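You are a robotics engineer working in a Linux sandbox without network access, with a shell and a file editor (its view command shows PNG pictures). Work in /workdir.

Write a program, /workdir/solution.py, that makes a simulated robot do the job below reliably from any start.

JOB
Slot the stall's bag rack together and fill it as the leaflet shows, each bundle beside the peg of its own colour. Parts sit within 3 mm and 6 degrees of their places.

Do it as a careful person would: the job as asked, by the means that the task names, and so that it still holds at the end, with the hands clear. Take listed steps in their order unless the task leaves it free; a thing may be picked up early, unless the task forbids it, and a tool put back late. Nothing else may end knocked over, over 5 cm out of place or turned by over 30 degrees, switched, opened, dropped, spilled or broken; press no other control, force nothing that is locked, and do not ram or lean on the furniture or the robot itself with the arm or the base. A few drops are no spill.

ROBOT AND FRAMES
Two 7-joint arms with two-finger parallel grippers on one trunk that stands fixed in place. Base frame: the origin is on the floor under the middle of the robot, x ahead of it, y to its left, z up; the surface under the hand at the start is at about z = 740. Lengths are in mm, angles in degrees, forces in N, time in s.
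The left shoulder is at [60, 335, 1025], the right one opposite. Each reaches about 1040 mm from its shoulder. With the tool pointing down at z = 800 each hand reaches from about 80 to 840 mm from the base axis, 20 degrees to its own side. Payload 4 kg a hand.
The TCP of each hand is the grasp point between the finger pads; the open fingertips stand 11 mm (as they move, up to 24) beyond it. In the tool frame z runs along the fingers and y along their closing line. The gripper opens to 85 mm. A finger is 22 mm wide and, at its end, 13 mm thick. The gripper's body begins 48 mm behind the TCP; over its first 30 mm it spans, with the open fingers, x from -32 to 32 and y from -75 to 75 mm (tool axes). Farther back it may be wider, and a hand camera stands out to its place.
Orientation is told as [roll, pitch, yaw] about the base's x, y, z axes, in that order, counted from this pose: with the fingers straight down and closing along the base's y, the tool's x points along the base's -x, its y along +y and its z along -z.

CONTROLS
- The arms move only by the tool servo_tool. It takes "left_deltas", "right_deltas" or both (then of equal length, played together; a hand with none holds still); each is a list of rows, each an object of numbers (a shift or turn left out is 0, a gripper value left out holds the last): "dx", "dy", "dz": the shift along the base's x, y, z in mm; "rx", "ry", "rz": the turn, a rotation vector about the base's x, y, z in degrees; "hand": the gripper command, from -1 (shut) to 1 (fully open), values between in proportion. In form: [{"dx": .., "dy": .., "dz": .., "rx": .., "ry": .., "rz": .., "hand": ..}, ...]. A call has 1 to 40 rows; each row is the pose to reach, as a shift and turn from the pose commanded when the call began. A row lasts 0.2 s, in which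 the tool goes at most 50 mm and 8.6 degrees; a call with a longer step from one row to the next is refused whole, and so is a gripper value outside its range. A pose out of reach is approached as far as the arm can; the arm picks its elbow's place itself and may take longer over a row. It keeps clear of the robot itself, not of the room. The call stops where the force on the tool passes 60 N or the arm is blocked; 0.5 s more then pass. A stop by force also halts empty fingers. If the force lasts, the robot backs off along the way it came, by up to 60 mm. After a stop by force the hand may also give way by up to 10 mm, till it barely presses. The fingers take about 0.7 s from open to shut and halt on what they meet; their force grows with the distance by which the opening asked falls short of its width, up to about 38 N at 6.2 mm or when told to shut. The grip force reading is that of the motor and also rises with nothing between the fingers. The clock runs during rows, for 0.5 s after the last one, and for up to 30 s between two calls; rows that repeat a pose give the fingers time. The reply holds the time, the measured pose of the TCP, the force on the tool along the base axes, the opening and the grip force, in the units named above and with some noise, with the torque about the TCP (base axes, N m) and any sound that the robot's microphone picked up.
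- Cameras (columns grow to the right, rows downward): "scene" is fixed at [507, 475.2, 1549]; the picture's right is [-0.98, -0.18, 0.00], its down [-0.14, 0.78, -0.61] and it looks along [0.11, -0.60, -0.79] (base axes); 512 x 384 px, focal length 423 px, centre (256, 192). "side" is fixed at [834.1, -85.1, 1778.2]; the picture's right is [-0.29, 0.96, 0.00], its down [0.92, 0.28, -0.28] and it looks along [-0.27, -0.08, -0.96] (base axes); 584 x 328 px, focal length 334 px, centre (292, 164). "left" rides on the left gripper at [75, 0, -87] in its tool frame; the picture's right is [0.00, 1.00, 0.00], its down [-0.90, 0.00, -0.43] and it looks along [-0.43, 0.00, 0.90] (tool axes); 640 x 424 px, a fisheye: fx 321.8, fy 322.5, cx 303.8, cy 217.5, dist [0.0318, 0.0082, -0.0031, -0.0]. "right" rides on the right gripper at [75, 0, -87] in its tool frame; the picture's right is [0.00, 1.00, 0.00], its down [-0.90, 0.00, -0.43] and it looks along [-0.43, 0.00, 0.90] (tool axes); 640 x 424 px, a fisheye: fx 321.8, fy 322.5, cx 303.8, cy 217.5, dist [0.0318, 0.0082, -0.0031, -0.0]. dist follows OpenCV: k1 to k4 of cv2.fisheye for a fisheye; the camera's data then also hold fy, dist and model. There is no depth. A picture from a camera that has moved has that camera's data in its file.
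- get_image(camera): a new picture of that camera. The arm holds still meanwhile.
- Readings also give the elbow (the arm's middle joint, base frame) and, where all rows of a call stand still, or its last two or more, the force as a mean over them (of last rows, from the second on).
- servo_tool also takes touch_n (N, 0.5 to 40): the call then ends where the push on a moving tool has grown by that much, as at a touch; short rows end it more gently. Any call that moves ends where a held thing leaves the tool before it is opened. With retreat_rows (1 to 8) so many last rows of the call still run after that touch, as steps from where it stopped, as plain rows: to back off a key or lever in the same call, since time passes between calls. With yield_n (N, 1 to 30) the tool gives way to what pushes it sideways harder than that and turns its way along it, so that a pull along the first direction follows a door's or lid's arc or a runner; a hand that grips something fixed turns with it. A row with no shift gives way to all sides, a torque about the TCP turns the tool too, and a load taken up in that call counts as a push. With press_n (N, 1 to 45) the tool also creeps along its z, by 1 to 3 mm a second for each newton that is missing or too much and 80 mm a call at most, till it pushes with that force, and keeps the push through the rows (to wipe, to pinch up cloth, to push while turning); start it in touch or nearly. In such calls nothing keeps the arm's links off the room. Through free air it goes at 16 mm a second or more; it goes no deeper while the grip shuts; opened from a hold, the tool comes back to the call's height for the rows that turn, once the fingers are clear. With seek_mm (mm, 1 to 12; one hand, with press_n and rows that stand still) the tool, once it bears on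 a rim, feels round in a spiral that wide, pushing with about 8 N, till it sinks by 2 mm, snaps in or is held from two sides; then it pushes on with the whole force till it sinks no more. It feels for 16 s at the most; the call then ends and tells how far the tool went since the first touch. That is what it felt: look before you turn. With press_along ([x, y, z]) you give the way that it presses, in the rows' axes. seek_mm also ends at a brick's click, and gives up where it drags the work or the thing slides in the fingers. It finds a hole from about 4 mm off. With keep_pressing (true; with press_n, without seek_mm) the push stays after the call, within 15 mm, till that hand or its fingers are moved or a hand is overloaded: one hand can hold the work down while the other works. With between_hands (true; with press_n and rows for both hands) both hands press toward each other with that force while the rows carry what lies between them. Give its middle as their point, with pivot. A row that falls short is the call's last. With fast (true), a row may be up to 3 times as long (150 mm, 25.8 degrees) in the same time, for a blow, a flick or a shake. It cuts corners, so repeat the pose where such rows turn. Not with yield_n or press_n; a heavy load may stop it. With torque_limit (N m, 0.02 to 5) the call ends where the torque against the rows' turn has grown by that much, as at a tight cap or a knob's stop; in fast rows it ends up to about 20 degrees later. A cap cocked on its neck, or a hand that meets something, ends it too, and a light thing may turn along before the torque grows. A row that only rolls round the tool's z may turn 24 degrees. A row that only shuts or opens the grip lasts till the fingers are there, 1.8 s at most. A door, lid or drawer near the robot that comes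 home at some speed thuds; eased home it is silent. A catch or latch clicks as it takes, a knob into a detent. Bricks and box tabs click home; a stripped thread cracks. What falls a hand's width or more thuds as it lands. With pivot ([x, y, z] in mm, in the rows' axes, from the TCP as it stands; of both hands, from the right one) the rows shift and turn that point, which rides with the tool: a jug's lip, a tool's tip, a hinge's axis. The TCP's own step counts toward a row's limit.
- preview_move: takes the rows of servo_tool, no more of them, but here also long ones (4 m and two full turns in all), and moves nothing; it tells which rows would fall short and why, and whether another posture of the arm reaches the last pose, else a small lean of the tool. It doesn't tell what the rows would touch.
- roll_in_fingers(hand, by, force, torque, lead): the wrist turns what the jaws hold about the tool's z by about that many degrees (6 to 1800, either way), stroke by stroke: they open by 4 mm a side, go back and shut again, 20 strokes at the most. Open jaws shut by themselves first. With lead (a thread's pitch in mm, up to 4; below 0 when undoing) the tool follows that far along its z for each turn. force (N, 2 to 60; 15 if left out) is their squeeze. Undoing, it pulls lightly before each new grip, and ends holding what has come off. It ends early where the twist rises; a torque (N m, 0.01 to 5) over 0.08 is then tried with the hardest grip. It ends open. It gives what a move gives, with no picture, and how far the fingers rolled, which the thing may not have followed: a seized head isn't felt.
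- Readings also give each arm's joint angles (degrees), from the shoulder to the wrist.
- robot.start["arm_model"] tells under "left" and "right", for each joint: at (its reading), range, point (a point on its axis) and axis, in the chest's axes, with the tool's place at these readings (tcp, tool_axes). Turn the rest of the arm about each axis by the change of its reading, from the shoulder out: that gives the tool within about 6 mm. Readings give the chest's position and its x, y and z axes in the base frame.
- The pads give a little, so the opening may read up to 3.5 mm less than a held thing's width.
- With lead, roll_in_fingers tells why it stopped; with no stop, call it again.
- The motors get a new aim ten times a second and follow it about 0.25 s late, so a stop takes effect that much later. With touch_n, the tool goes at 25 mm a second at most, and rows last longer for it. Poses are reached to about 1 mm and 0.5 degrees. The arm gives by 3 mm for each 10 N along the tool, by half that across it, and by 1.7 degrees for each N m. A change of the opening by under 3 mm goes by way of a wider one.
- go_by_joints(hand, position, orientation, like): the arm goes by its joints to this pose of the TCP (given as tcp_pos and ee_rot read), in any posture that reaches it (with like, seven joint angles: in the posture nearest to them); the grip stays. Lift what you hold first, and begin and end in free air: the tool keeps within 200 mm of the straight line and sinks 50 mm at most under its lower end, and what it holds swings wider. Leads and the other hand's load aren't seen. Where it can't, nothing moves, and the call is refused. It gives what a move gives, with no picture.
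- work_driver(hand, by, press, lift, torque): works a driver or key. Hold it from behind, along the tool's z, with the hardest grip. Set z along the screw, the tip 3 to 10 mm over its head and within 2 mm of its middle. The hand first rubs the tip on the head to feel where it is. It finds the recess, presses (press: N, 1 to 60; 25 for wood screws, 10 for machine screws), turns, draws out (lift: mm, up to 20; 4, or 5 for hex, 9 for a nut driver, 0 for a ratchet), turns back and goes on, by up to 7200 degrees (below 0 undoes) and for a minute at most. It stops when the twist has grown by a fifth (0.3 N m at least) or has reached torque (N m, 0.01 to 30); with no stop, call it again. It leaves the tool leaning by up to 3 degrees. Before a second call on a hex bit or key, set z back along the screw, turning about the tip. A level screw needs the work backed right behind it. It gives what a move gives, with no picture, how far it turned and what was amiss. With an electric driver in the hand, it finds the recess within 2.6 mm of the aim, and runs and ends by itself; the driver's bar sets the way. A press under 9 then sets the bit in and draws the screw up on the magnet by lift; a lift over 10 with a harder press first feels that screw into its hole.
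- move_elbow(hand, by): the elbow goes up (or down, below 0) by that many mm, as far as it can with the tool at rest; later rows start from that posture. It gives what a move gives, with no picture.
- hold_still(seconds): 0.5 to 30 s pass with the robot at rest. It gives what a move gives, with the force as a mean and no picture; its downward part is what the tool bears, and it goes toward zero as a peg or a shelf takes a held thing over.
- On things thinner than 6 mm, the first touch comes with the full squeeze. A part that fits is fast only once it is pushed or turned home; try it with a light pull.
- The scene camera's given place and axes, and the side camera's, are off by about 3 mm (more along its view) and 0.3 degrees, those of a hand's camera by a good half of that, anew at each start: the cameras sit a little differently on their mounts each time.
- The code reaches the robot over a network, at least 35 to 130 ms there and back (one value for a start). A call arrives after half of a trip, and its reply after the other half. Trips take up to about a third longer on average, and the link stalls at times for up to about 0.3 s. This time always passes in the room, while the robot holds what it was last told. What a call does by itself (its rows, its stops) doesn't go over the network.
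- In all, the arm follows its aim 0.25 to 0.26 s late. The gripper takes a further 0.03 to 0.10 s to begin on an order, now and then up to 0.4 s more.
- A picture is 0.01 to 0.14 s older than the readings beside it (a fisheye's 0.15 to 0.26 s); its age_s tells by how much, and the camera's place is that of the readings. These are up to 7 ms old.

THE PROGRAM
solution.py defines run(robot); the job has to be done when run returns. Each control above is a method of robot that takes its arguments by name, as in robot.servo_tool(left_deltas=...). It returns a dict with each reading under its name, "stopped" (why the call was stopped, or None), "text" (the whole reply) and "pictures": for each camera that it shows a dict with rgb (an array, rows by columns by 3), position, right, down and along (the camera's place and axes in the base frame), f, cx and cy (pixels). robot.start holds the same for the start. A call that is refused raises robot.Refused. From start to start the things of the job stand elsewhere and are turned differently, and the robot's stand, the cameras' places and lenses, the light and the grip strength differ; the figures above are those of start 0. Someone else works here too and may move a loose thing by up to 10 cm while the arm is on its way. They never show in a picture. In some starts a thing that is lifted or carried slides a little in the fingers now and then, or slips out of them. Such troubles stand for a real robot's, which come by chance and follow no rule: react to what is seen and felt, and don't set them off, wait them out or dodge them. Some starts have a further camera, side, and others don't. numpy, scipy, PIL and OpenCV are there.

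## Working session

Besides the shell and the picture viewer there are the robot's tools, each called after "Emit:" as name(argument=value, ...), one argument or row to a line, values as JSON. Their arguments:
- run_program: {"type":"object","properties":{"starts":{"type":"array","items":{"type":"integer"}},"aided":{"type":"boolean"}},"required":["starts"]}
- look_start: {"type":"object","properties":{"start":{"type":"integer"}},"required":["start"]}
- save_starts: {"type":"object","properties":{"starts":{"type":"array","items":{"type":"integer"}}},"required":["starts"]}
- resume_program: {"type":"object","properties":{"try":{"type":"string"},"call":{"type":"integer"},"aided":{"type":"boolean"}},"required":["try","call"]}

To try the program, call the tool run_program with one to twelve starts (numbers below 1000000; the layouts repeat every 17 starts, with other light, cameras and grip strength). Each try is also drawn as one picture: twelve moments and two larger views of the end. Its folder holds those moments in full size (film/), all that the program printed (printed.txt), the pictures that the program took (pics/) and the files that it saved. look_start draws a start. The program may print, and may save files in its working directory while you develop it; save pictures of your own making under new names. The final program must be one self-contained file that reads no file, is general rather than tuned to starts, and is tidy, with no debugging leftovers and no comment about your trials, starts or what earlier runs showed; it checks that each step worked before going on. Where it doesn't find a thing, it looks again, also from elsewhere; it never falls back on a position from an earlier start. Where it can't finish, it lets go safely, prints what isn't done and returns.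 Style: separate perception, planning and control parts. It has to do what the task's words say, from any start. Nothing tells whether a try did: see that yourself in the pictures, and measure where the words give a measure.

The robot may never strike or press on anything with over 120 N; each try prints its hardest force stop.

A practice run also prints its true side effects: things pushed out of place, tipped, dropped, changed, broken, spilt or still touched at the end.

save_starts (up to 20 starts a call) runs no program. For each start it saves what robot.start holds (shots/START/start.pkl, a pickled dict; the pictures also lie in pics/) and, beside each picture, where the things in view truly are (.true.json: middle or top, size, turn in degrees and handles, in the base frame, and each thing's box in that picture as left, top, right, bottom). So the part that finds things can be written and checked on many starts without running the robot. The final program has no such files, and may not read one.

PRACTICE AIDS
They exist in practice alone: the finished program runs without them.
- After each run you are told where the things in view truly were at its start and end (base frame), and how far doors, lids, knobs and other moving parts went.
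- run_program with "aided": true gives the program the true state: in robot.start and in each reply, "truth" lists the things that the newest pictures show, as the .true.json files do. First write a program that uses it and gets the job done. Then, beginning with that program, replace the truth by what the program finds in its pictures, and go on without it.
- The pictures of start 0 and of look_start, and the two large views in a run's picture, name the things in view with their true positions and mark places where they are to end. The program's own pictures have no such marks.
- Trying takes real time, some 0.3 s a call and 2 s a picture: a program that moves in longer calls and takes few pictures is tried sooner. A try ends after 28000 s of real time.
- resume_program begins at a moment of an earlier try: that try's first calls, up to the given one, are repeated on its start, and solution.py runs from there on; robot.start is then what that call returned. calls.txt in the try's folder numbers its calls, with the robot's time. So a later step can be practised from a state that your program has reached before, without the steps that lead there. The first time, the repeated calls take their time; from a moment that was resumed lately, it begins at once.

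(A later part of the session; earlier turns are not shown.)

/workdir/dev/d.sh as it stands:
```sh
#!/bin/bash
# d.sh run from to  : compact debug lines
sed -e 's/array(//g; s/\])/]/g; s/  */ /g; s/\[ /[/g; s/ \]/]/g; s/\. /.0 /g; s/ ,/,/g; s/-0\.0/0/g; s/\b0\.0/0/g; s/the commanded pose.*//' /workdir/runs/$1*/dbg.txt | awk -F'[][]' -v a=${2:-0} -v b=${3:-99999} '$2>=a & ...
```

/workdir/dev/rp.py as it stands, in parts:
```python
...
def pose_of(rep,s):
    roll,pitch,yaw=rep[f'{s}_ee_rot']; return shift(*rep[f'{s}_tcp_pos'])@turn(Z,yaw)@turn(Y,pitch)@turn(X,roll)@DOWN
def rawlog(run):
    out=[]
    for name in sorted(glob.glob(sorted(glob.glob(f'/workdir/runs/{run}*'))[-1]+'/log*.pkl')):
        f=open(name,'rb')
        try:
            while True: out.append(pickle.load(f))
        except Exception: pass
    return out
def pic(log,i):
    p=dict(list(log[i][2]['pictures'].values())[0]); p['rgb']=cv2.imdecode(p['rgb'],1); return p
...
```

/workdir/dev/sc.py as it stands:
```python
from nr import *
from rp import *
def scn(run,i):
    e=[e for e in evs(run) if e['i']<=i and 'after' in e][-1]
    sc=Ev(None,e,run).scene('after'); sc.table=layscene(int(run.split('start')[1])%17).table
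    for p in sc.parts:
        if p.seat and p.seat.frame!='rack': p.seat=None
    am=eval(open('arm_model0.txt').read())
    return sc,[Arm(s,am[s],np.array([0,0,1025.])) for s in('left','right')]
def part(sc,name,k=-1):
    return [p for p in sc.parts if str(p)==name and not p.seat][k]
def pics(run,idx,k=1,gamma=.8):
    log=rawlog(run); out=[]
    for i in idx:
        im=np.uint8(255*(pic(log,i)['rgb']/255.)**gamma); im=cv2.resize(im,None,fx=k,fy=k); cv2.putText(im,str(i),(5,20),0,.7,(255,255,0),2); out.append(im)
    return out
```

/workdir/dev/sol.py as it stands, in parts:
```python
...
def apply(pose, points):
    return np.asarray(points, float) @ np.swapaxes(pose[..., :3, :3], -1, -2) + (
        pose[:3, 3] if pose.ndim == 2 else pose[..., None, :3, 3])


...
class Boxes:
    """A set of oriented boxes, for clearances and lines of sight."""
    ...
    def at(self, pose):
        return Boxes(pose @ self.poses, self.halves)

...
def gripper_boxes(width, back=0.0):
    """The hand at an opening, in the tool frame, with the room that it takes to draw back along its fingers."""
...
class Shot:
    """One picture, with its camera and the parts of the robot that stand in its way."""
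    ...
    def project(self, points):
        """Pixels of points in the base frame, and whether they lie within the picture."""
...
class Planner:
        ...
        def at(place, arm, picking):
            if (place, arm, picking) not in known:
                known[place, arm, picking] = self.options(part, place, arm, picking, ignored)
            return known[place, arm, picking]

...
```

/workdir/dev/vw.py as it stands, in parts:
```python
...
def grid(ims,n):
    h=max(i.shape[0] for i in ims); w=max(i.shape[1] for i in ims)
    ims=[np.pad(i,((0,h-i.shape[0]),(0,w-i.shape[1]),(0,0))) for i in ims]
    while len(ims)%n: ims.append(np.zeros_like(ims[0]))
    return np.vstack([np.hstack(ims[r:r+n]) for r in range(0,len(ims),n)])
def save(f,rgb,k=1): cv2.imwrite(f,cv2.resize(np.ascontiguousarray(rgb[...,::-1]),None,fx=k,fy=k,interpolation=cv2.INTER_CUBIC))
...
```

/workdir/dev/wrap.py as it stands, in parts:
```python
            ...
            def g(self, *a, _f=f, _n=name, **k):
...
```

```bash
cd /workdir/dev; cat dbg.py | head -40; grep -n "taken" ../runs/018*/dbg.txt | cut -c1-150; sed -n 120,200p rp.py
```

```text
import sys; sys.path.insert(0,'/workdir/dev')
from sol import *
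import sol, pickle, json, glob, time
from vw import grid, save, load
np.set_printoptions(precision=2,suppress=True,linewidth=200)
def draw(shot,items,k=2,blockers=Boxes(),crop=None,gamma=1):
    im=cv2.resize((255*(shot.rgb/255)**gamma).astype(np.uint8),None,fx=k,fy=k,interpolation=cv2.INTER_CUBIC)
    for it in items:
        shape,pose=it[:2]; col=it[2] if len(it)>2 else (0,255,255)
        l=edges_in_sight(shape,pose,shot,blockers)
        if not len(l): continue
        p,n,_=shot.edge_normals(apply(pose,l[:,:3]),l[:,3:]@pose[:3,:3].T)
        for a,b in zip((p+.5)*k-.5,n):
            t=np.array([b[1],-b[0]])*1.5
            cv2.line(im,tuple(((a-t)*16).astype(int)),tuple(((a+t)*16).astype(int)),col,1,cv2.LINE_AA,4)
    if crop: im=im[int(crop[2]*k):int(crop[3]*k),int(crop[0]*k):int(crop[1]*k)]
    return im
def start(s): return pickle.load(open(f'/workdir/shots/{s}/start.pkl','rb'))
def truth(s):
    T={}
    for f in sorted(glob.glob(f'/workdir/shots/{s}/pics/*.true.json')):
        for t in json.load(open(f))['things']: T[(t['name'],tuple(t['centre']))]=t
    return list(T.values())
../runs/018_start60/dbg.txt:157:[273]    taken 6.2 [-1.1 -0.3 -0.5 -0.  -0.1 -0. ] [-0.6  0.   0.7]
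../runs/018_start68/dbg.txt:128:[245]    taken 6.0 [-0.7  1.6  0.4  0.1 -0.2 -0.2] [ 0.1 -0.9 -0.2]
../runs/018_start68/dbg.txt:220:[414]    taken 6.0 [ 0.4 -0.5 -0.2 -0.   0.1 -0.1] [ 0.3 -0.9  0.6]
../runs/018_start70/dbg.txt:56:[114]    taken 6.1 [ 1.5 -0.  -0.2 -0.1 -0.1 -0.1] [ 0.2 -0.9  0.5]
../runs/018_start70/dbg.txt:381:[638]    taken 3.6 [ 0.3  0.6 -0.6 -0.   0.1 -0. ] [ 0.  -0.2  0.7]
../runs/018_start76/dbg.txt:77:[172]    taken 6.2 [-1.8  0.8  0.   0.   0.2 -0. ] [-0.2 -0.7  1.1]
../runs/018_start78/dbg.txt:177:[302]    taken 6.0 [-0.2  2.5 -0.7 -0.   0.1 -0.1] [ 1.  -2.5  1.1]
../runs/018_start80/dbg.txt:608:[1024]    taken 16.0 [ 0.4  0.2  0.3 -0.   0.   0. ] [-0.4 -0.7 -0.4]
```

```bash
cd /workdir/dev; cat > t9.py <<'E'
from sc import *
import itertools
def boxlines(bx):
    out=[]
    for P,h in zip(bx.poses,bx.halves):
        c=np.array(list(itertools.product((-1,1),repeat=3)))
        for a,b in itertools.combinations(c,2):
            if (a!=b).sum()==1: out.append(apply(P,np.linspace(a*h,b*h,8)))
    return out
ims=[]
for run,i in (('018_start60',273),('018_start70',638),('018_start80',1024),('018_start76',172)):
    log=rawlog(run)
    for j in range(i-8,i):
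        if log[j][0]=='get_image':
            cam=log[j][1]['camera']; o='left' if cam=='right' else 'right'
            k=max(m for m in range(j) if log[m][0]!='get_image'); rep=log[k][2]
            p=pic(log,j); sh=Shot(p,Boxes()); T=pose_of(rep,o); g=gripper_boxes(rep[o+'_width'])
            im=cv2.resize(np.uint8(255*(p['rgb']/255.)**.55),None,fx=2,fy=2,interpolation=cv2.INTER_CUBIC)
            for l in boxlines(Boxes(g.poses[[5,11,14]],g.halves[[5,11,14]]).at(T)):
                cv2.polylines(im,[np.int32(sh.project(l)[0]*2)],False,(0,255,255),1)
            u,v=np.int32(sh.project(apply(T,-90*Z))[0]*2); u=np.clip(u,200,1080); v=np.clip(v,200,648)
            ims.append(im[v-200:v+200,u-200:u+200])
save('../v/a.png',grid(ims,4))
E
python3 t9.py
```

```text
(no output)
```

View /workdir/v/a.png

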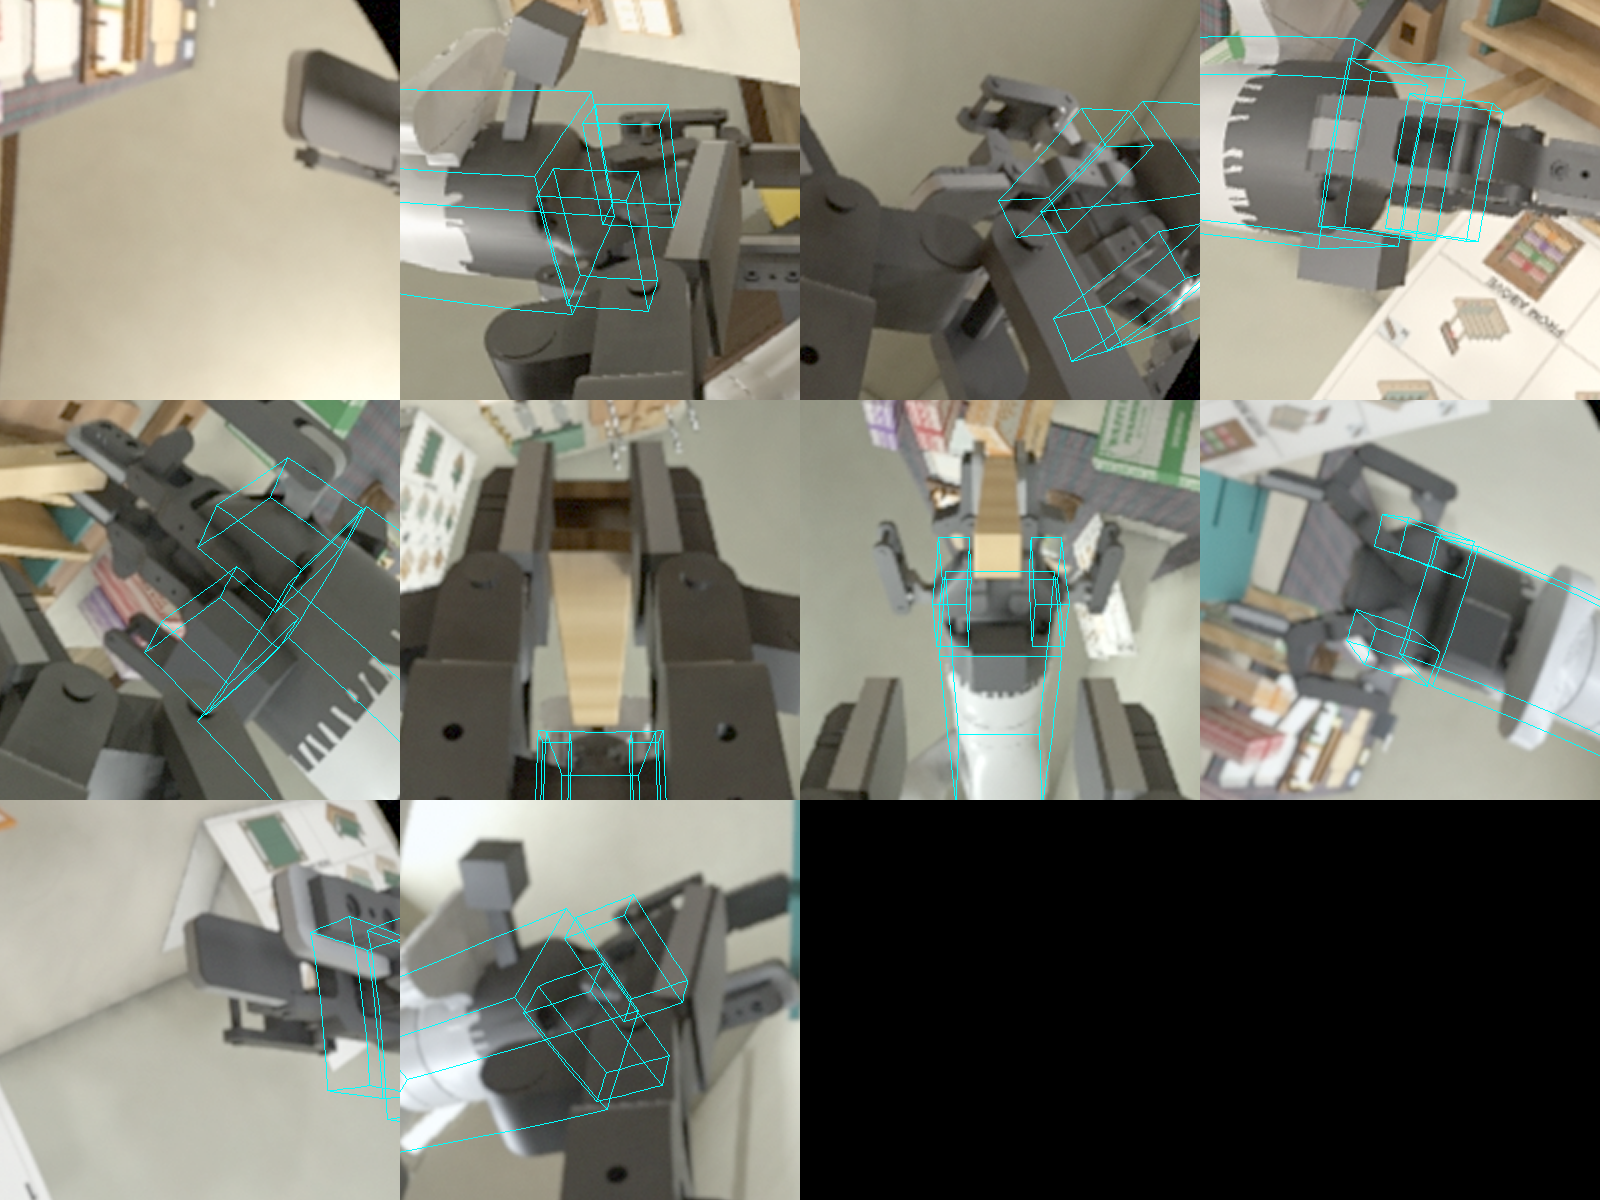

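```bash
cd /workdir/dev; W=200 ./d.sh 018_start80 700 1180 | grep -v "confirm \(sign\|.* bundle\)\|register\|missing" | cut -c1-190| head -130
```

```text
[705] in hand orange peg 62 (0.68, [-0.1, 0.6, -0.]) (0.58, [-1.5, 1.8, -0.9]) 
[705] change [-1.3 0.8 -0.6 0 0 0.1]
[708] in hand orange peg 54 (0.69, [0.1, 0.6, -0.]) (0.65, [0.1, 0.6, -2.]) 
[708] change [-0.1 0.9 1.0 0 0 0.1]
[710] servo right [-2.1 -0.5 -10.7 0 0.3 0.] [0 -0.1 1.1] stopped in row 9 (right hand): the force on the tool changed by as much as was asked; the 
[710] short -1.1 [0.4 0.2 -1.1]
[712] in hand orange peg 19 (0.89, [0, -0.1, 0.]) (0.94, [0.2, -0.1, -6.9]) 
[712] home True [0 0.1 -1.1 0 0.3 0.1]
[713] servo right [-2.5 0 -14.7 0 0 -0.] [0.1 -0.3 0.7] stopped in row 4 (right hand): the force on the tool changed by as much as was asked; the 
[717] verify orange peg 0.88 43 [-0.3 0.1 -0.9 -0.1 0 0.]
[717] MOVE red peg right pick ('rack', [122.0, 72.0, 10.0], 0) pad [0 0 5.] [-0.2 0 -1.] 9 t 1543.9
[719] confirm red peg (1.0, 19, [1.4, -0.6, 0, 0, 0, 0.])
[722] confirm red peg (1.0, 22, [-0.4, -0.1, 0, 0, 0, 0.])
[725] width 18.7
[732] in hand red peg 57 (0.82, [0.4, 0.3, -0.]) (0.84, [0.2, 0.6, -0.7]) 
[732] change [0.3 -0.1 -0.3 0 0 0.]
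[735] in hand red peg 37 (0.86, [-0.1, -0.2, 0.]) (0.86, [0, -0.3, -0.8]) 
[735] change [-1.0 1.2 -0.1 0 0 -0.]
[737] servo right [3.7 -1.0 -24.9 -0.1 -0.1 -0.1] [-1.7 -0.8 -0.2] stopped in row 5 (right hand): the force on the tool changed by as much as was asked; the 
[737] short 13.2 [-0.9 -0.6 13.2]
[738] servo right [-0.1 0.7 14.7 0.8 0.4 -0.] [0 0.6 1.] stopped in row 3 (right hand): it sank and bears again, or is held from two sides; the com
[738] sought -1.3 [-0.2 1.8 -1.3]
[738] short -1.3 [-0.2 1.8 -1.3]
[740] in hand red peg 10 (1.0, [-0., -0., -0.]) (1.0, [-1.0, 1.9, -2.3]) 
[740] home False [-0.4 0.1 -1.6 -0.7 0.3 0.1]
[741] servo right [2.7 -0.2 -14.8 0 0 0.] [-0.3 0.1 1.] stopped in row 4 (right hand): the force on the tool changed by as much as was asked; the 
[745] verify red peg 1.0 34 [-1.0 -0.1 -0.4 0.3 -0.5 0.]
[745] MOVE green peg right pick None pad [-3.0 2.0 -4.] [1.0 0 -0.] 112 t 1597.2
[747] confirm green peg (0.82, 50, [0.1, 0.2, -0.3, 5.0, 0.2, -0.])
[750] servo right [0.1 0.6 -2.4 0 -0.1 -0.1] [0.5 0.5 0.] stopped in row 8 (right hand): the force on the tool changed by as much as was asked; the 
[750] sounded [0.8 1.0 3.4 0 -0.2 -0.2] 2.5
[752] width 34.2
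[756] servo right [0.8 -0.4 -14.4 0 0 -0.1] [0.8 0.1 -0.5] stopped in row 7 (right hand): the force on the tool changed by as much as was asked; the 
[758] Setback: the green peg had to be laid down
[782] confirm post (0.82, 296, [-1.2, -0.2, -0.2, -0.2, -0.1, 1.1])
[782] confirm post (0.74, 324, [0.2, 0.1, -0.1, 0.1, 0.1, 0.2])
[782] MOVE green peg right pick ('table', [730.0, -530.0, 750.0], 0) pad [2.0 0 0.] [-1.0 0 -0.] 11 t 1680.6
[784] confirm green peg (0.82, 50, [0.1, 1.2, 0.9, -1.1, 0, 0.])
[787] confirm green peg (0.8, 51, [0.2, -1.1, -0.7, -0.8, 0, -0.])
[790] width 18.8
[794] in hand green peg 28 (0.57, [0.1, -0.4, -0.]) (0.79, [-1.3, -1.4, 3.2]) 
[794] change [0.4 0 0.1 0 0 -0.]
[796] in hand green peg 28 (0.71, [-0.1, 0, 0.]) (0.75, [-3.2, -1.9, 0.6]) 
[796] change [0 0 -0.1 0 0 0.]
[798] servo right [0.8 -0.4 -11.2 0 0 -0.1] [0.6 -0.1 -0.4] stopped in row 5 (right hand): the force on the tool changed by as much as was asked; the 
[798] short -0.8 [-0.4 0.8 -0.8]
[799] in hand green peg 28 (0.75, [-0.2, -0.1, 0.]) (0.89, [-1.5, -1.0, 2.]) 
[799] home True [-1.0 -0.4 0.7 0.1 0 0.]
[802] verify green peg 0.92 50 [-3.4 -0.6 -0.3 -0.2 0.5 0.]
[802] MOVE green peg right pick ('rack', [60.0, 132.0, 10.0], 0) pad [-6.0 0 6.] [0.7 0 -0.7] 17 t 1730.0
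[805] confirm green peg (0.88, 48, [-0.1, 0.2, 0.9, -1.0, -0.3, -0.])
[808] confirm green peg (0.81, 48, [-0.2, -1.2, -0.3, 2.6, -0.2, 0.])
[811] width 18.7
[813] Setback: no clear way for the right hand
[815] MOVE green peg right ('rack', [60.0, 132.0, 10.0], 0) pad [-6.0 0 6.] [0.7 0 -0.7] 8 t 1761.8
[816] Setback: no clear way for the right hand
[818] MOVE green peg right ('rack', [60.0, 132.0, 10.0], 0) pad [-6.0 0 6.] [0.7 0 -0.7] 8 t 1767.0
[819] Setback: no clear way for the right hand
[821] MOVE green peg right ('rack', [-60.0, 132.0, 10.0], 0) pad [-6.0 0 6.] [0.7 0 -0.7] 8 t 1772.3
[826] in hand green peg 61 (0.8, [-1.1, 0.7, -0.]) (0.83, [-1.5, 1.2, -0.]) 
[826] change [-1.0 0.6 1.0 0.1 0 0.1]
[829] in hand green peg 56 (0.8, [-0.2, 0.1, -0.]) (0.81, [-0.3, 0.2, -1.9]) 
[829] change [-0.1 0.5 0.4 -0.1 0 -0.2]
[831] servo right [-7.4 0.8 -8.3 0.2 -0.2 0.3] [-0.3 0.7 -0.2] stopped in row 10 (right hand): the force on the tool changed by as much as was asked; the
[831] short -0.9 [-0.1 -1.0 -0.9]
[833] in hand green peg 43 (0.91, [-0.8, 0.4, -0.]) (0.88, [-2.1, 0.5, -0.9]) 
[833] home True [0.6 0.1 0 0 -0.3 0.2]
[837] verify green peg 0.93 69 [-0.4 0.5 0 -0.3 -0.5 -0.]
[837] MOVE green peg right pick ('rack', [122.0, 24.0, 10.0], 0) pad [0 0 5.] [-0.2 0 -1.] 8 t 1796.1
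[841] confirm green peg (0.9, 31, [0.3, 1.1, -0.1, 0, 0, 0.])
[844] confirm green peg (0.91, 34, [0.5, -0.3, -0.1, 0, 0, 0.])
[847] width 18.9
[853] in hand green peg 54 (0.76, [0., -0., -0.]) (0.78, [-0.1, 0.1, -1.5]) 
[853] change [-0.4 0 -0.3 0 0 -0.1]
[856] in hand green peg 35 (0.86, [0, -0.2, -0.]) (0.86, [0, -0.3, -0.5]) 
[856] change [0.1 0.4 0.1 0 0 -0.1]
[858] servo right [5.8 1.7 -25.3 0.1 0.1 -0.2] [0.3 -0.5 0.1] stopped in row 5 (right hand): the force on the tool changed by as much as was asked; the 
[858] short 13.9 [1.6 1.4 13.9]
[859] servo right [-1.6 -4.6 14.0 -0.6 -0.4 -0.1] [0.7 -0.3 -0.2] stopped in row 3 (right hand): it sank and bears again, or is held from two sides; the com
[859] sought -0.2 [-3.1 2.1 -0.2]
[859] short -0.2 [-3.1 2.1 -0.2]
[861] in hand green peg 8 (1.0, [-0.1, 0, -0.]) (1.0, [-0.1, 0, -0.]) 
[861] home False [-1.3 -1.4 -1.4 0.5 -0.3 0.3]
[862] servo right [2.4 0.2 -14.8 0 0 -0.] [0.2 0.7 0.2] stopped in row 4 (right hand): the force on the tool changed by as much as was asked; the 
[866] verify green peg 0.95 21 [-1.4 -1.0 -0.4 0.2 -0.1 0.]
[866] MOVE post right pick ('rack', [-60.0, 132.0, 56.0], 0) pad [0 0 42.] [0 0 -1.] 0 t 1853.8
[868] confirm post (0.75, 53, [0.2, 0.6, 0, 0.1, -0.4, 0.])
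[871] width 15.9
[875] DROPPED post row 11
[875] LOST post width 0 at [544.0 -6.0 940.]
[875] Setback: the post slipped out
[899] confirm post (0.74, 332, [0.3, 0.1, 0.2, 0.4, -0.3, -0.4])
[899] fallen (23, 0.61, [551, -66, 772], 91) (22, 0.6, [597, 145, 797], 90) (20, 0.58, [598, 150, 796], 92) (20, 0.58, [597, 150, 797], 89)
[911] fallen (140, 0.83, [549, -67, 770], 90) (123, 0.77, [549, -66, 770], 90) (117, 0.76, [549, -66, 770], 90) (108, 0.77, [549, -67, 770], 90)
[911] FOUND post ([549., -67., 770.], [-1., -0., 0.], 'table', True, 0)
[911] MOVE post right None pad [-12.0 0 84.] [1.0 0 -0.] 7 t 1959.5
[913] confirm post (0.93, 90, [-1.4, 0, 0.3, 0.1, 0.1, -0.2])
[916] sounded [1.2 0.4 3.7 0 0 -0.] 1.0
[918] shoved [-7.0 114.0 -2.] [-9.0 114.0 0.] False [0.3 0.1 0.3]
[920] Setback: the post had to be slid along
[944] confirm post (0.68, 237, [-0.2, 0.6, 0.3, -0.7, 0.1, 0.9])
[944] fallen (63, 0.75, [541, 47, 767], 104) (61, 0.78, [541, 46, 767], 76) (43, 0.67, [541, 47, 767], 76) (39, 0.77, [707, -171, 754], 87)
[956] fallen (169, 0.74, [541, 47, 769], 103) (168, 0.79, [541, 47, 769], 77) (130, 0.69, [541, 47, 769], 77) (118, 0.71, [541, 47, 769], 103)
[956] FOUND post ([541., 47., 769.], [-0.97, 03, 0.22], 'table', True, 16)
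[956] MOVE post left pick None pad [-7.0 -1.0 -30.] [1.0 0.2 0.] 14 t 2092.2
[958] confirm post (0.78, 79, [0.6, -1.5, -0.5, 0.3, -0.2, 0.4])
[961] sounded [-2.1 -0.3 4.8 -0.1 -0.1 0.1] 1.3
[963] width 15.9
[965] servo left [15.4 -12.9 59.2 -0.1 0 0.] [-0.4 -0.2 0.] stopped in row 8 (left hand): the held thing left the tool; 
[965] LOST post width 0.1 at [533.0 79.0 834.]
[965] Setback: the post slipped out
[990] confirm post (0.54, 287, [0.1, -1.7, 0.3, 0.3, 0.1, 0.7])
[990] fallen (65, 0.81, [547, 58, 764], 79) (63, 0.78, [547, 58, 764], 101) (42, 0.74, [547, 58, 764], 79) (42, 0.71, [547, 58, 764], 101)
[1002] fallen (205, 0.8, [547, 59, 766], 101) (189, 0.79, [547, 59, 767], 79) (120, 0.72, [547, 59, 766], 101) (117, 0.72, [547, 58, 766], 79)
[1002] FOUND post ([547., 59., 767.], [08, 0.98, -0.19], 'table', True, 17)
[1002] MOVE post right pick None pad [0 -2.0 -65.] [0 -0.9 0.4] 8 t 2227.6
[1006] confirm post (0.97, 59, [0.6, 0.4, -1.6, -0.3, 0, 0.])
[1009] sounded [1.0 -0.4 4.0 0.2 0 0.1] 1.3
[1011] width 16.1
[1016] examine post 0 (0.88, 104, [0.4, -1.5, 2.6, 0, 0.7, 0.2]) (0.86, 92, [-1.2, -0.2, 2.7, 0.5, 0.2, 0.2]) (0.77, 100, [-0.3, 0.5, -2.6, 0, -0.7, -0.3]) (0.72, 99, [1.1, -0.1, -2.6, -0.6,
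[1016] MOVE post left pick offer ('rack', [-60.0, 132.0, 56.0], 0) pad [0 0 42.] [0 0 -1.] 25 t 2285.2
[1021] in hand post 59 (0.71, [-0.3, 0.1, 0.3]) (0.64, [-0.1, -0.4, 0.4]) 
[1024] taken 16.0 [0.4 0.2 0.3 0 0 0.] [-0.4 -0.7 -0.4]
[1033] in hand post 100 (0.74, [0.3, 0.7, 0.]) (0.71, [0.4, 0.7, 0.1]) 
[1033] change [0 0 1.1 0 0 0.1]
[1036] in hand post 80 (0.68, [-0.2, -0.1, -0.2]) (0.71, [1.8, 4.6, -3.5]) 
[1036] change [0 1.4 -0.5 0 -0.2 0.]
[1038] servo left [-0.8 0.3 -14.0 -0.1 -0.1 0.3] [0.3 1.5 1.4] stopped in row 10 (left hand): the force on the tool changed by as much as was asked; the 
[1038] short 2.0 [-0.7 -0.3 2.]
[1040] in hand post 63 (0.68, [0.3, -0.3, -0.]) (0.67, [1.5, 0, -3.8]) 
```

```bash
cd /workdir/dev; W=200 ./d.sh 018_start80 1040 1300 | grep -v "confirm \(sign\|.* bundle\)\|register\|missing\|change" | cut -c1-170| head -70
```

```text
[1040] in hand post 63 (0.68, [0.3, -0.3, -0.]) (0.67, [1.5, 0, -3.8]) 
[1040] home True [0.4 0.2 1.3 0 0.1 -0.3]
[1045] verify post 0.71 129 [0.1 0.6 0.3 -0.2 -0.2 -0.4]
[1045] MOVE post right pick ('rack', [60.0, 132.0, 56.0], 0) pad [0 0 42.] [0 0 -1.] 0 t 2342.4
[1048] confirm post (0.85, 55, [-1.3, 1.3, 0, 0.4, 0, -0.6])
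[1051] width 16.0
[1059] in hand post 107 (0.82, [-0.4, 0, -0.1]) (0.89, [-0.3, 0.7, 0.4]) 
[1062] in hand post 102 (0.77, [0.1, -0.1, -0.1]) (0.85, [0.4, 0.8, 0.2]) 
[1064] short -0.1 [0 0.5 -0.1]
[1066] in hand post 80 (0.85, [0.4, 0.9, 0.1]) (0.86, [0.3, 1.4, -0.1]) 
[1066] home True [-0.5 -0.2 0.8 0 0.1 0.]
[1071] verify post 0.83 136 [-0.2 -0.2 0.2 -0.3 0.6 0.7]
[1071] MOVE sign left pick ('rack', [0, 132.0, 123.0], 0) pad [-20.0 0 9.] [0 0 -1.] 1 t 2397.0
[1079] width 3.8
[1087] in hand sign 161 (0.41, [0, 0.1, -0.1]) (0.71, [0.6, 5.6, -0.4]) SLID
[1090] in hand sign 153 (0.75, [-0.1, 0, 0.]) (0.75, [-0.1, 0.1, 0.]) 
[1093] in hand sign 135 (0.76, [0, 0.1, 0.]) (0.75, [0, 0.1, 0.]) 
[1095] short 26.8 [0.7 -0.3 26.8]
[1096] servo left [1.6 -0.2 8.2 0.3 -1.9 0.1] [0 0.8 0.3] stopped in row 3 (left hand): it sank and bears again, or is held from two sides; the comm
[1096] sought 18.6 [0.9 -2.0 18.6]
[1096] short 18.6 [0.9 -2.0 18.6]
[1097] servo left [3.1 -0.9 5.0 0 -2.7 0.2] [0 -0.9 0.9] stopped in row 3 (left hand): it sank and bears again, or is held from two sides; the comm
[1097] sought 13.5 [1.9 -4.9 13.5]
[1101] in hand sign 136 (0.49, [0, 0.1, -0.]) (0.67, [-0.5, 2.7, -6.3]) SLID
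[1104] in hand sign 150 (0.75, [0.1, 0.1, 0.]) (0.75, [0.1, 0.1, 0.1]) 
[1106] short 15.7 [-1.8 0.1 15.7]
[1107] servo left [-9.5 -1.9 73.6 -0.1 0.6 0.1] [0.4 -0.2 0.2] stopped in row 3 (left hand): it sank and bears again, or is held from two sides; the comm
[1107] sought -58.5 [0.1 0.1 -58.5]
[1107] short -58.5 [0.1 0.1 -58.5]
[1109] in hand sign 78 (0.56, [0, 0.2, 0.]) (0.7, [0.5, -0.4, 2.7]) SLID
[1109] home True [0.3 -0.1 -60.7 0 3.8 -0.3]
[1113] in hand sign 158 (0.7, [-0.1, -0.4, 0.2]) (0.75, [-0.4, -0.6, 0.8]) 
[1116] in hand sign 145 (0.71, [0, 0.4, 0.1]) (0.72, [-0.1, 0.4, 0.5]) 
[1118] short -11.8 [0.5 0.6 -11.8]
[1120] in hand sign 108 (0.69, [0, 0.3, 0.1]) (0.69, [-0.1, 0.1, 0.3]) 
[1120] home True [-0.3 0 -12.3 -0.1 -0.2 0.1]
[1124] in hand sign 159 (0.71, [-0.1, -0.5, 0.1]) (0.76, [-0.3, -0.8, 0.5]) 
[1127] in hand sign 147 (0.75, [0, 0.4, 0.1]) (0.77, [0, 0.4, 0.2]) 
[1129] short -12.1 [-0.1 0 -12.1]
[1131] in hand sign 102 (0.67, [0, -0.2, -0.]) (0.7, [0.9, -2.0, 1.]) 
[1131] home True [0.5 -0.2 -12.6 0 -0.1 0.1]
[1132] Setback: the sign does not go in
[1136] examine sign 0 (0.78, 181, [-0.5, -0.2, -1.2, 0, 0.6, -0.2]) (0.58, 179, [-0.5, 0.2, 1.1, 0, -0.5, 0.2])
[1136] MOVE sign left ('stand', [0, -140.0, 41.0], 0) pad [-20.0 0 3.] [-0.1 0 -1.] 0 t 2546.6
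[1141] in hand sign 178 (0.82, [0.8, -1.2, -0.]) (0.83, [1.0, -1.3, -0.]) 
[1144] in hand sign 178 (0.82, [0.2, -0.1, -0.1]) (0.83, [0.2, -0.1, -0.1]) 
[1146] short 0.1 [0.7 0.8 0.1]
[1148] in hand sign 163 (0.75, [0.8, 0.4, 0.]) (0.75, [0.9, 0.5, 0.]) 
[1148] home True [1.4 -0.7 0.3 0.2 0.2 -0.4]
[1153] verify sign 0.77 223 [1.5 -0.4 0.3 -0.6 0.4 -0.2]
[1153] MOVE sign left pick ('rack', [0, 132.0, 123.0], 0) pad [20.0 0 9.] [0 0 -1.] 3 t 2574.2
[1161] width 3.7
[1170] in hand sign 183 (0.81, [0.8, 1.1, 0.1]) (0.79, [1.8, 1.2, 0.1]) 
[1173] in hand sign 181 (0.8, [0.8, 0.6, 0.]) (0.78, [1.0, 0.6, 0.1]) 
[1175] short -12.6 [-0.4 -0.4 -12.6]
[1177] in hand sign 159 (0.86, [0.6, 0.9, -0.]) (0.82, [1.0, 2.1, 0.4]) 
[1177] home True [0.3 1.2 -12.8 0 -0.1 -0.1]
[1181] in hand sign 182 (0.74, [-0.7, -1.0, -0.1]) (0.76, [-0.8, -1.0, -0.2]) 
[1183] short -13.4 [-0.2 -0.8 -13.4]
[1185] in hand sign 162 (0.8, [0.3, 0.9, 0.1]) (0.8, [0.4, 1.1, 0.1]) 
[1185] home True [-0.9 0 -12.9 -0.1 0.1 0.1]
[1189] in hand sign 182 (0.75, [-0.1, -1.2, -0.]) (0.77, [-0.1, -1.6, 0.2]) 
[1192] in hand sign 182 (0.81, [0.1, 0.4, 0.1]) (0.8, [0.1, 0.4, 0.1]) 
[1194] short -12.7 [-0.1 0.4 -12.7]
[1196] in hand sign 164 (0.81, [-0.1, 0.5, 0.]) (0.82, [-0.2, 0.6, 0.]) 
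[1196] home True [-0.9 -0.8 -11.6 0 0 0.3]
[1200] in hand sign 183 (0.8, [0.2, -0.9, -0.]) (0.8, [0.2, -1.1, 0.]) 
[1203] in hand sign 183 (0.77, [-0.1, 0.4, -0.]) (0.77, [-0.1, 0.5, -0.1]) 
[1205] short -12.6 [0.6 0.6 -12.6]
[1207] in hand sign 161 (0.82, [0.1, 0.4, 0.]) (0.83, [0.1, 0.5, 0.]) 
```

View /workdir/runs/018_start80/film.png

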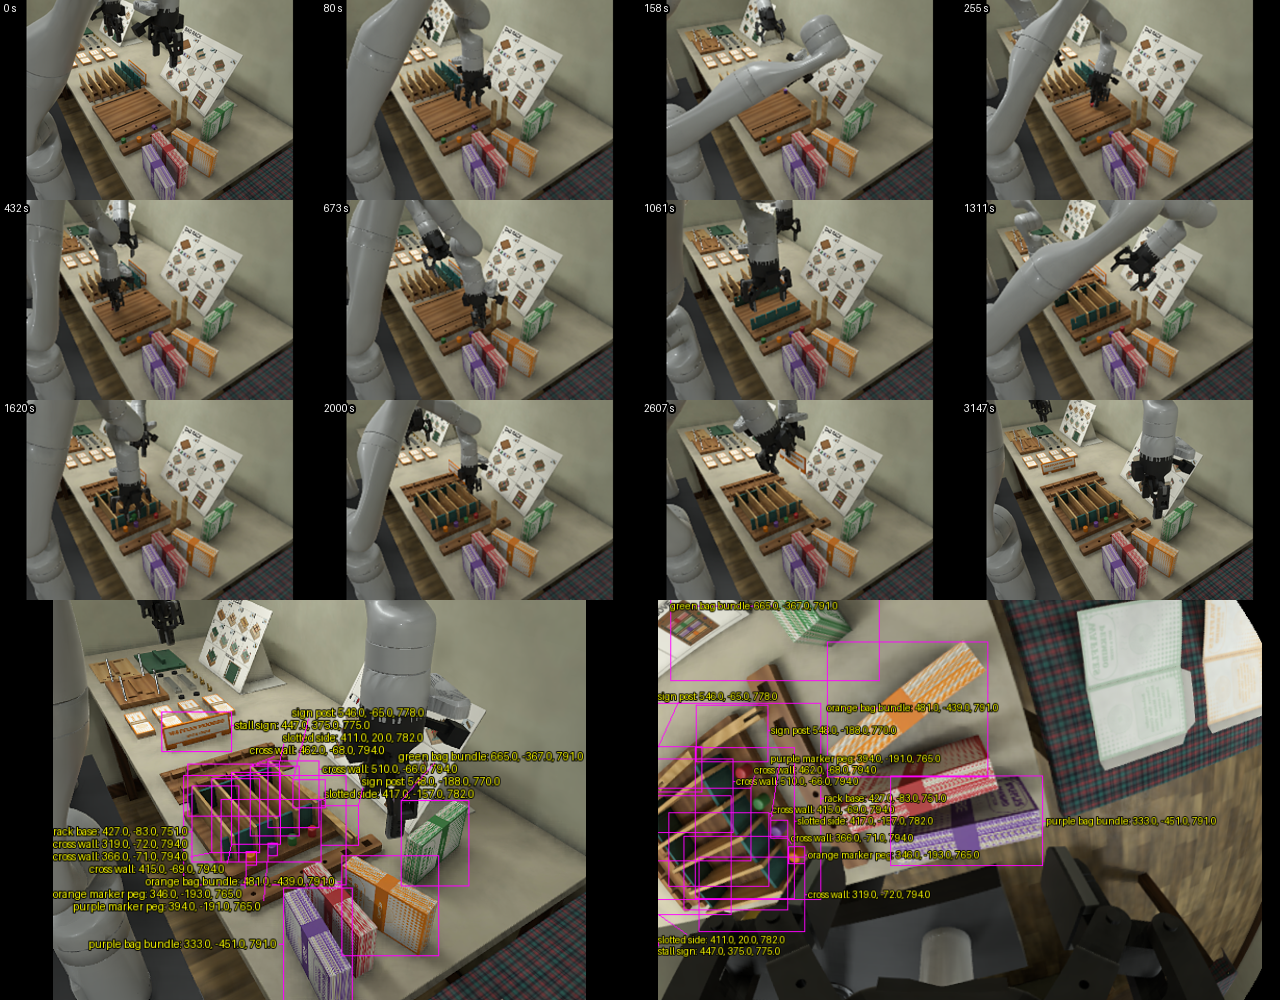

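```bash
cd /workdir/dev; cat > t9.py <<'E'
from sc import *
log=rawlog('018_start80')
idx=[j for j in list(range(1012,1046))+[1092,1093,1100,1101] if log[j][0]=='get_image']
print(idx)
ims=pics('018_start80',[1006,1015,1016,1020,1021,1044,1045,1092,1093],k=.8)
save('../v/a.png',grid(ims,3))
E
python3 t9.py
```

```text
[1015, 1016, 1020, 1021, 1032, 1033, 1035, 1036, 1039, 1040, 1044, 1045, 1092, 1093, 1100, 1101]
```

View /workdir/v/a.png

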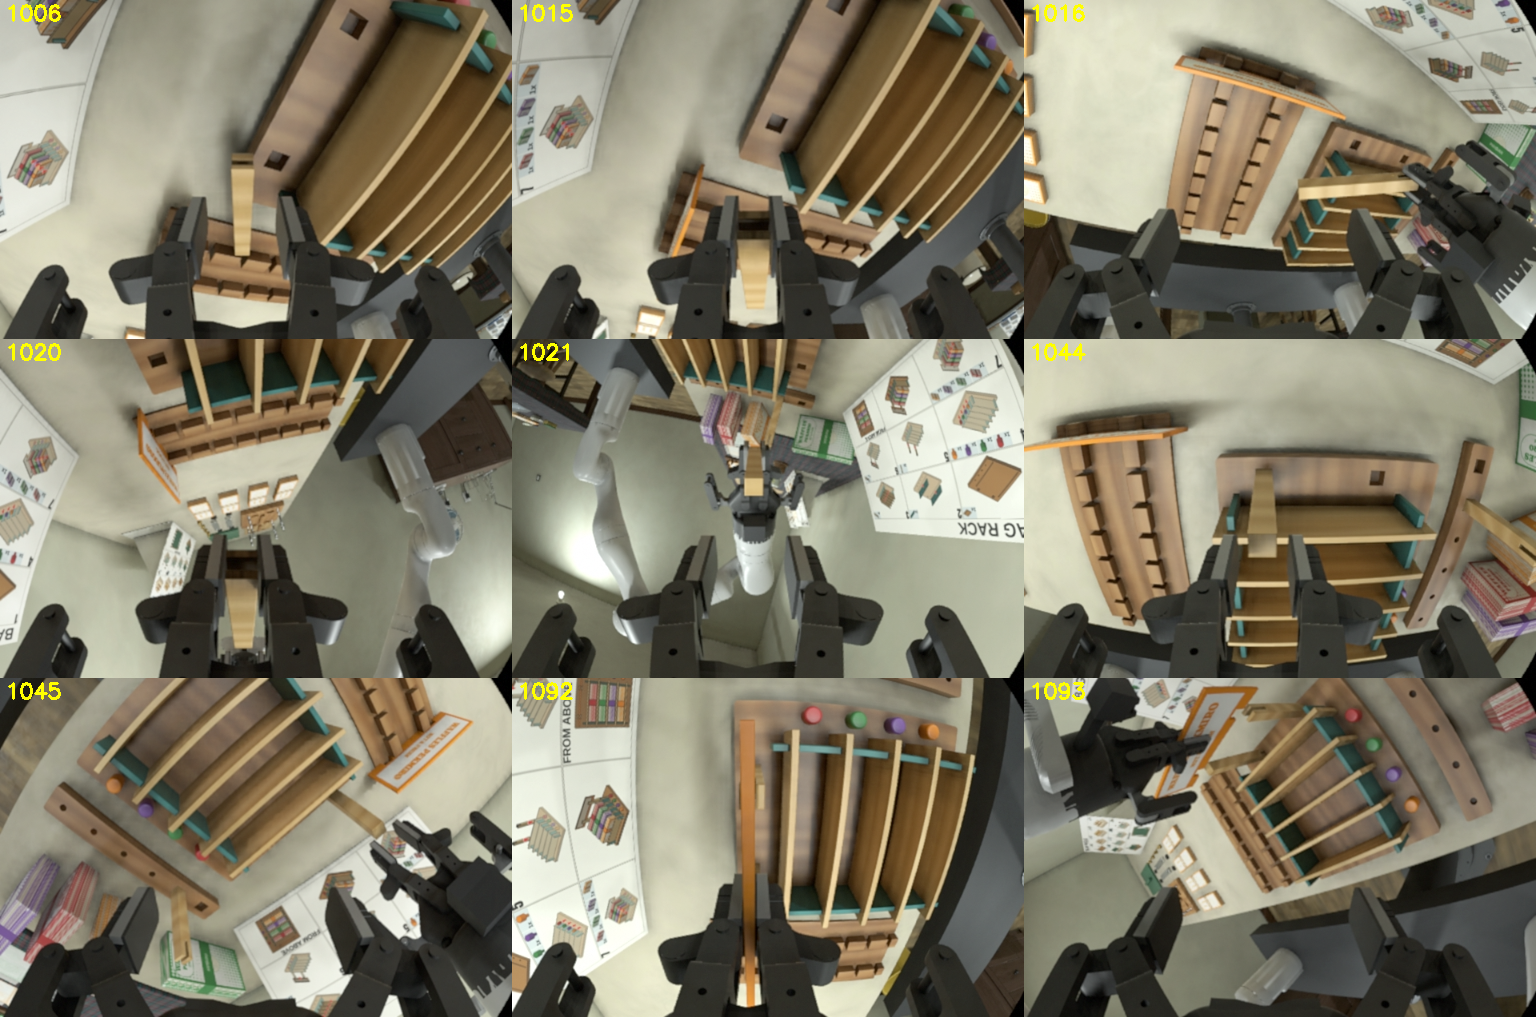

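```bash
cd /workdir/dev; grep -n "class Ev" -A32 rp.py; grep -n "def events" -A12 rp.py; cat ../src/30_vision.py | sed -n 60,218p
```

```text
82:class Ev:
83-    def __init__(s,log,e,run): s.log,s.e,s.i,s.name,s.run=log,e,e['i'],e['name'],run
84-    def unpack(s,v,scene):
85-        k=v[0]
86-        if k=='shot':
87-            p=dict(s.log[v[1][0]][2]['pictures'][v[1][1]]); p['rgb']=cv2.imdecode(p['rgb'],1)
88-            sh=Shot(p,Boxes(v[3],v[4]),v[2]); sh._i=v[1]; return sh
89-        if k=='part': return scene.parts[v[1]]
90-        if k=='boxes': return Boxes(v[1],v[2])
91-        if k=='place': return Place(**v[1])
92-        if k=='match': return Match(**v[1])
93-        if k=='shape': return SHAPES[v[1]]
94-        if k=='list': return [s.unpack(x,scene) for x in v[1]]
95-        return v[1]
96-    def scene(s,which='scene'):
97-        sc=Scene(); d=s.e[which]; sc.frames=dict(d['frames'])
98-        for p,(a,b,h) in zip(sc.parts,d['parts']): p.place=s.unpack(a,sc); p.seat=p.place if b[0]=='place' else None; p.held=h
99-        for p,l in zip(sc.parts,d.get('last',())): p.last=l
100-        return sc
101-    def load(s):
102-        sc=s.scene(); return sc,Observer(sc),[s.unpack(a,sc) for a in s.e['args']]
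103-    def part(s):
104-        return next((Scene().parts[a[1]] for a in s.e['args'] if a[0]=='part'),None)
105-    def truth(s,part,near):
106-        ts=[t for k in (s.i-1,s.i) for t in tr(s.log,k,NAMES[part.shape.name]) if part.shape not in (PEG,BUNDLE) or part.colour in t['name']]
107-        t=min(ts,key=lambda t:length(t['centre']-near),default=None)
108-        return t if t and length(t['centre']-near)<40 else None
109-def events(runs,*names):
110-    for run in runs.split():
111-        log=rawlog(run)
112-        for e in pickle.load(open(sorted(glob.glob(f'/workdir/runs/{run}*'))[-1]+'/events.pkl','rb')):
113-            if not names or e['name'] in names: yield Ev(log,e,run)
114-R10='010_start5 010_start0 010_start13 010_start2 010_start3 010_start12'
109:def events(runs,*names):
110-    for run in runs.split():
111-        log=rawlog(run)
112-        for e in pickle.load(open(sorted(glob.glob(f'/workdir/runs/{run}*'))[-1]+'/events.pkl','rb')):
113-            if not names or e['name'] in names: yield Ev(log,e,run)
114-R10='010_start5 010_start0 010_start13 010_start2 010_start3 010_start12'
        self.tensor = np.dstack([(gx * gx).sum(2), (gx * gy).sum(2), (gy * gy).sum(2)])
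        self.tones = tones_of(np.float32(self.rgb))

    @property
    def eye(self):
        return place_of(self.pose)

    def moved(self, by):
        shot = copy.copy(self)
        shot.pose, shot.robot_boxes = by @ self.pose, self.robot_boxes.at(by)
        return shot

    def project(self, points):
        """Pixels of points in the base frame, and whether they lie within the picture."""
        local = (points - self.eye) @ self.pose[:3, :3]
        across, depth = length(local[..., :2]), local[..., 2]
        if self.fisheye is None:
            scale = 1 / np.maximum(depth, 1e-3)
        else:
            theta = np.arctan2(across, depth)
            k, t = self.fisheye, theta * theta
            scale = theta * (1 + t * (k[0] + t * (k[1] + t * (k[2] + t * k[3])))) / np.maximum(across, 1e-9)
        pixels = self.centre + self.focal * local[..., :2] * scale[..., None]
        size = np.array(self.rgb.shape[1::-1])
        return pixels, ((pixels > 3) & (pixels < size - 4)).all(-1) & (depth > 0.5 * across)

    def rays(self, pixels):
        """Directions in the base frame of the rays through pixels."""
        flat = (np.asarray(pixels, float) - self.centre) / self.focal
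        radius = length(flat)[..., None]
        if self.fisheye is None:
            theta = np.arctan(radius)
        else:
            angles = np.linspace(0, 1.3, 200)
            theta = np.interp(radius, angles * np.polyval([*self.fisheye[::-1], 1], angles ** 2), angles)
        return np.concatenate([unit(flat) * np.sin(theta), np.cos(theta)], -1) @ self.pose[:3, :3].T

    def covered(self, boxes):
        """A mask of the pixels on which the boxes lie."""
        mask = np.zeros(self.rgb.shape[:2], np.uint8)
        corners = boxes.corners().reshape(-1, 8, 3)
        shares = np.linspace(0, 1, 7)[:, None, None, None]
        ends = [corners[:, [a for a in range(8) for bit in (1, 2, 4) if not a & bit]],
                corners[:, [a | bit for a in range(8) for bit in (1, 2, 4) if not a & bit]]]
        for points in np.moveaxis(ends[0] + shares * (ends[1] - ends[0]), 0, 1).reshape(len(corners), 84, 3):
            points = points[angle(points - self.eye, self.pose[:3, 2]) < 76]
            if len(points) > 2:
                cv2.fillConvexPoly(mask, cv2.convexHull(np.round(self.project(points)[0]).astype(np.int32)), 1)
        return mask > 0

    @cached_property
    def masked(self):
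        return self.covered(self.robot_boxes)

    def paint(self, colour):
        return paint_in(self.tones, colour)

    def sees(self, points, blockers=Boxes()):
        return self.project(points)[1] & ~(self.robot_boxes + blockers).hide(self.eye, points)

    def edge_normals(self, points, directions):
        pixels, inside = self.project(points)
        along = unit(self.project(points + 0.2 * directions)[0] - pixels)
        return pixels, np.stack([-along[..., 1], along[..., 0]], -1), inside

    def edge_strength(self, pixels, normals):
        """How clearly the picture shows an edge across the normals, from 0 to 1."""
        xx, xy, yy = np.moveaxis(sample(self.tensor, pixels), -1, 0)
        nx, ny = normals[..., 0], normals[..., 1]
        across = np.maximum(xx * nx * nx + 2 * xy * nx * ny + yy * ny * ny, 0)
        clear = np.maximum(np.sqrt(across) - 1.5 * np.sqrt(np.maximum(xx + yy - across, 0)), 0)
        return clear ** 2 / (clear ** 2 + 0.04 ** 2)

    def nearest_edges(self, pixels, normals, reach):
        """Offsets along the normals to the likeliest edges within reach (pixels), and their strengths."""
        steps = np.arange(-reach - 0.5, reach + 0.6, 0.5)
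        spots = pixels[:, None] + steps[:, None] * normals[:, None]
        slope = 1e-4 * length(sum(sample(self.gradient[k], spots) * normals[:, k, None, None] for k in (0, 1)))
        before, here, after = slope[:, :-2], slope[:, 1:-1], slope[:, 2:]
        strength = self.edge_strength(spots[:, 1:-1], normals[:, None]) * ((here >= before) & (here > after))
        rows = np.arange(len(pixels))
        best = np.argmax(strength * here ** 0.3 * np.exp(-(steps[1:-1] / reach) ** 2), 1)
        a, b, c = before[rows, best], here[rows, best], after[rows, best]
        return steps[1 + best] + 0.25 * (a - c) / np.minimum(a - 2 * b + c, -1e-9), strength[rows, best]


@dataclass
class Match:
    """A fitted pose; support is the share of the edges in sight that the pictures confirm."""
    pose: np.ndarray
    support: float
    count: int

    def holds(self, support=0.45, count=12):
        return self.support >= support and self.count >= count


def edges_in_sight(shape, pose, shot, blockers):
    """The edge samples that a shot can show, thinned out where they are foreshortened."""
    eye = apply(inv(pose), shot.eye)
    lines = shape.edges(eye)
    breadth = np.minimum(1.4 * length(np.cross(unit(lines[:, :3] - eye), lines[:, 3:])), 1)
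    lines = lines[(np.diff(np.floor(np.cumsum(np.r_[0.5, breadth]))) > 0) & (breadth > 0.35)]
    return lines[shot.sees(apply(pose, lines[:, :3]), blockers)]


def edge_scores(shape, poses, shots, blockers=Boxes(), most=120):
    """Mean edge strength for each of many poses that lie close to the first of them."""
    total, count = np.zeros(len(poses)), np.full(len(poses), 4.0)
    for shot in shots:
        lines = edges_in_sight(shape, poses[0], shot, blockers)
        lines = lines[::len(lines) // most + 1]
        directions = lines[:, 3:] @ poses[:, :3, :3].transpose(0, 2, 1)
        pixels, normals, inside = shot.edge_normals(apply(poses, lines[:, :3]), directions)
        total += (shot.edge_strength(pixels, normals) * inside).sum(1)
        count += inside.sum(1)
    return total / np.maximum(count, 0.6 * count.max())


def sweep(shape, pose, shots, spans, steps, blockers=Boxes(), pivot=(0, 0, 0)):
    """The best pose on a grid of shifts and of turns about a pivot (six spans and steps, in the thing's own axes)."""
    axes = [np.arange(-(span // step), span // step + 1) * step for span, step in zip(spans, steps)]
    grid = np.array(sorted(itertools.product(*axes), key=lambda six: sum(map(abs, six))), float)
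    moves = np.tile(np.eye(4), (len(grid), 1, 1))
    moves[:, :3, 3], moves[:, :3, :3] = grid[:, :3], Rotation.from_rotvec(grid[:, 3:], degrees=True).as_matrix()
    moves = shift(*pivot) @ moves @ inv(shift(*pivot))
    scores = edge_scores(shape, pose @ moves, shots, blockers)
    return pose @ moves[np.argmax(scores - 0.012 * length(grid / np.maximum(spans, 1e-9)))]


def fit(shape, pose, shots, slack, blockers=Boxes(), reaches=(4, 3, 2, 1.5), prior=None):
    """Pull a model's edges onto the pictures' edges; slack is how far each of its six freedoms may stray."""
    prior = pose if prior is None else prior
    stiffness = 1 / np.maximum(slack, 1e-4) ** 2
    support, count = 0.0, 0
    for reach in reaches:
        rows, offsets, strengths = [], [], []
        for shot in shots:
            lines = edges_in_sight(shape, pose, shot, blockers)
            if len(lines):
                pixels, normals, _ = shot.edge_normals(apply(pose, lines[:, :3]), lines[:, 3:] @ pose[:3, :3].T)
                nudged = np.array([pose @ twist(six) for six in 0.01 * np.eye(6)])
                rows.append(np.sum((shot.project(apply(nudged, lines[:, :3]))[0] - pixels) * normals, 2).T / 0.01)
                offset, strength = shot.nearest_edges(pixels, normals, reach)
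                offsets.append(offset)
                strengths.append(strength)
        if not rows:
            break
        rows, offsets, strengths = np.vstack(rows), np.concatenate(offsets), np.concatenate(strengths)
        strayed, step = untwist(inv(prior) @ pose), np.zeros(6)
        for _ in range(6):
            weights = strengths / (1 + ((offsets - rows @ step) / (0.4 * reach)) ** 2) ** 2
            step = np.linalg.solve(rows.T @ (rows * weights[:, None]) + np.diag(stiffness),
                                   rows.T @ (weights * offsets) - stiffness * strayed)
        pose = pose @ twist(step)
        count = len(offsets)
        support = float(np.mean((strengths > 0.2) & (abs(offsets - rows @ step) < 1.3)))
    return Match(pose, support, count)
```

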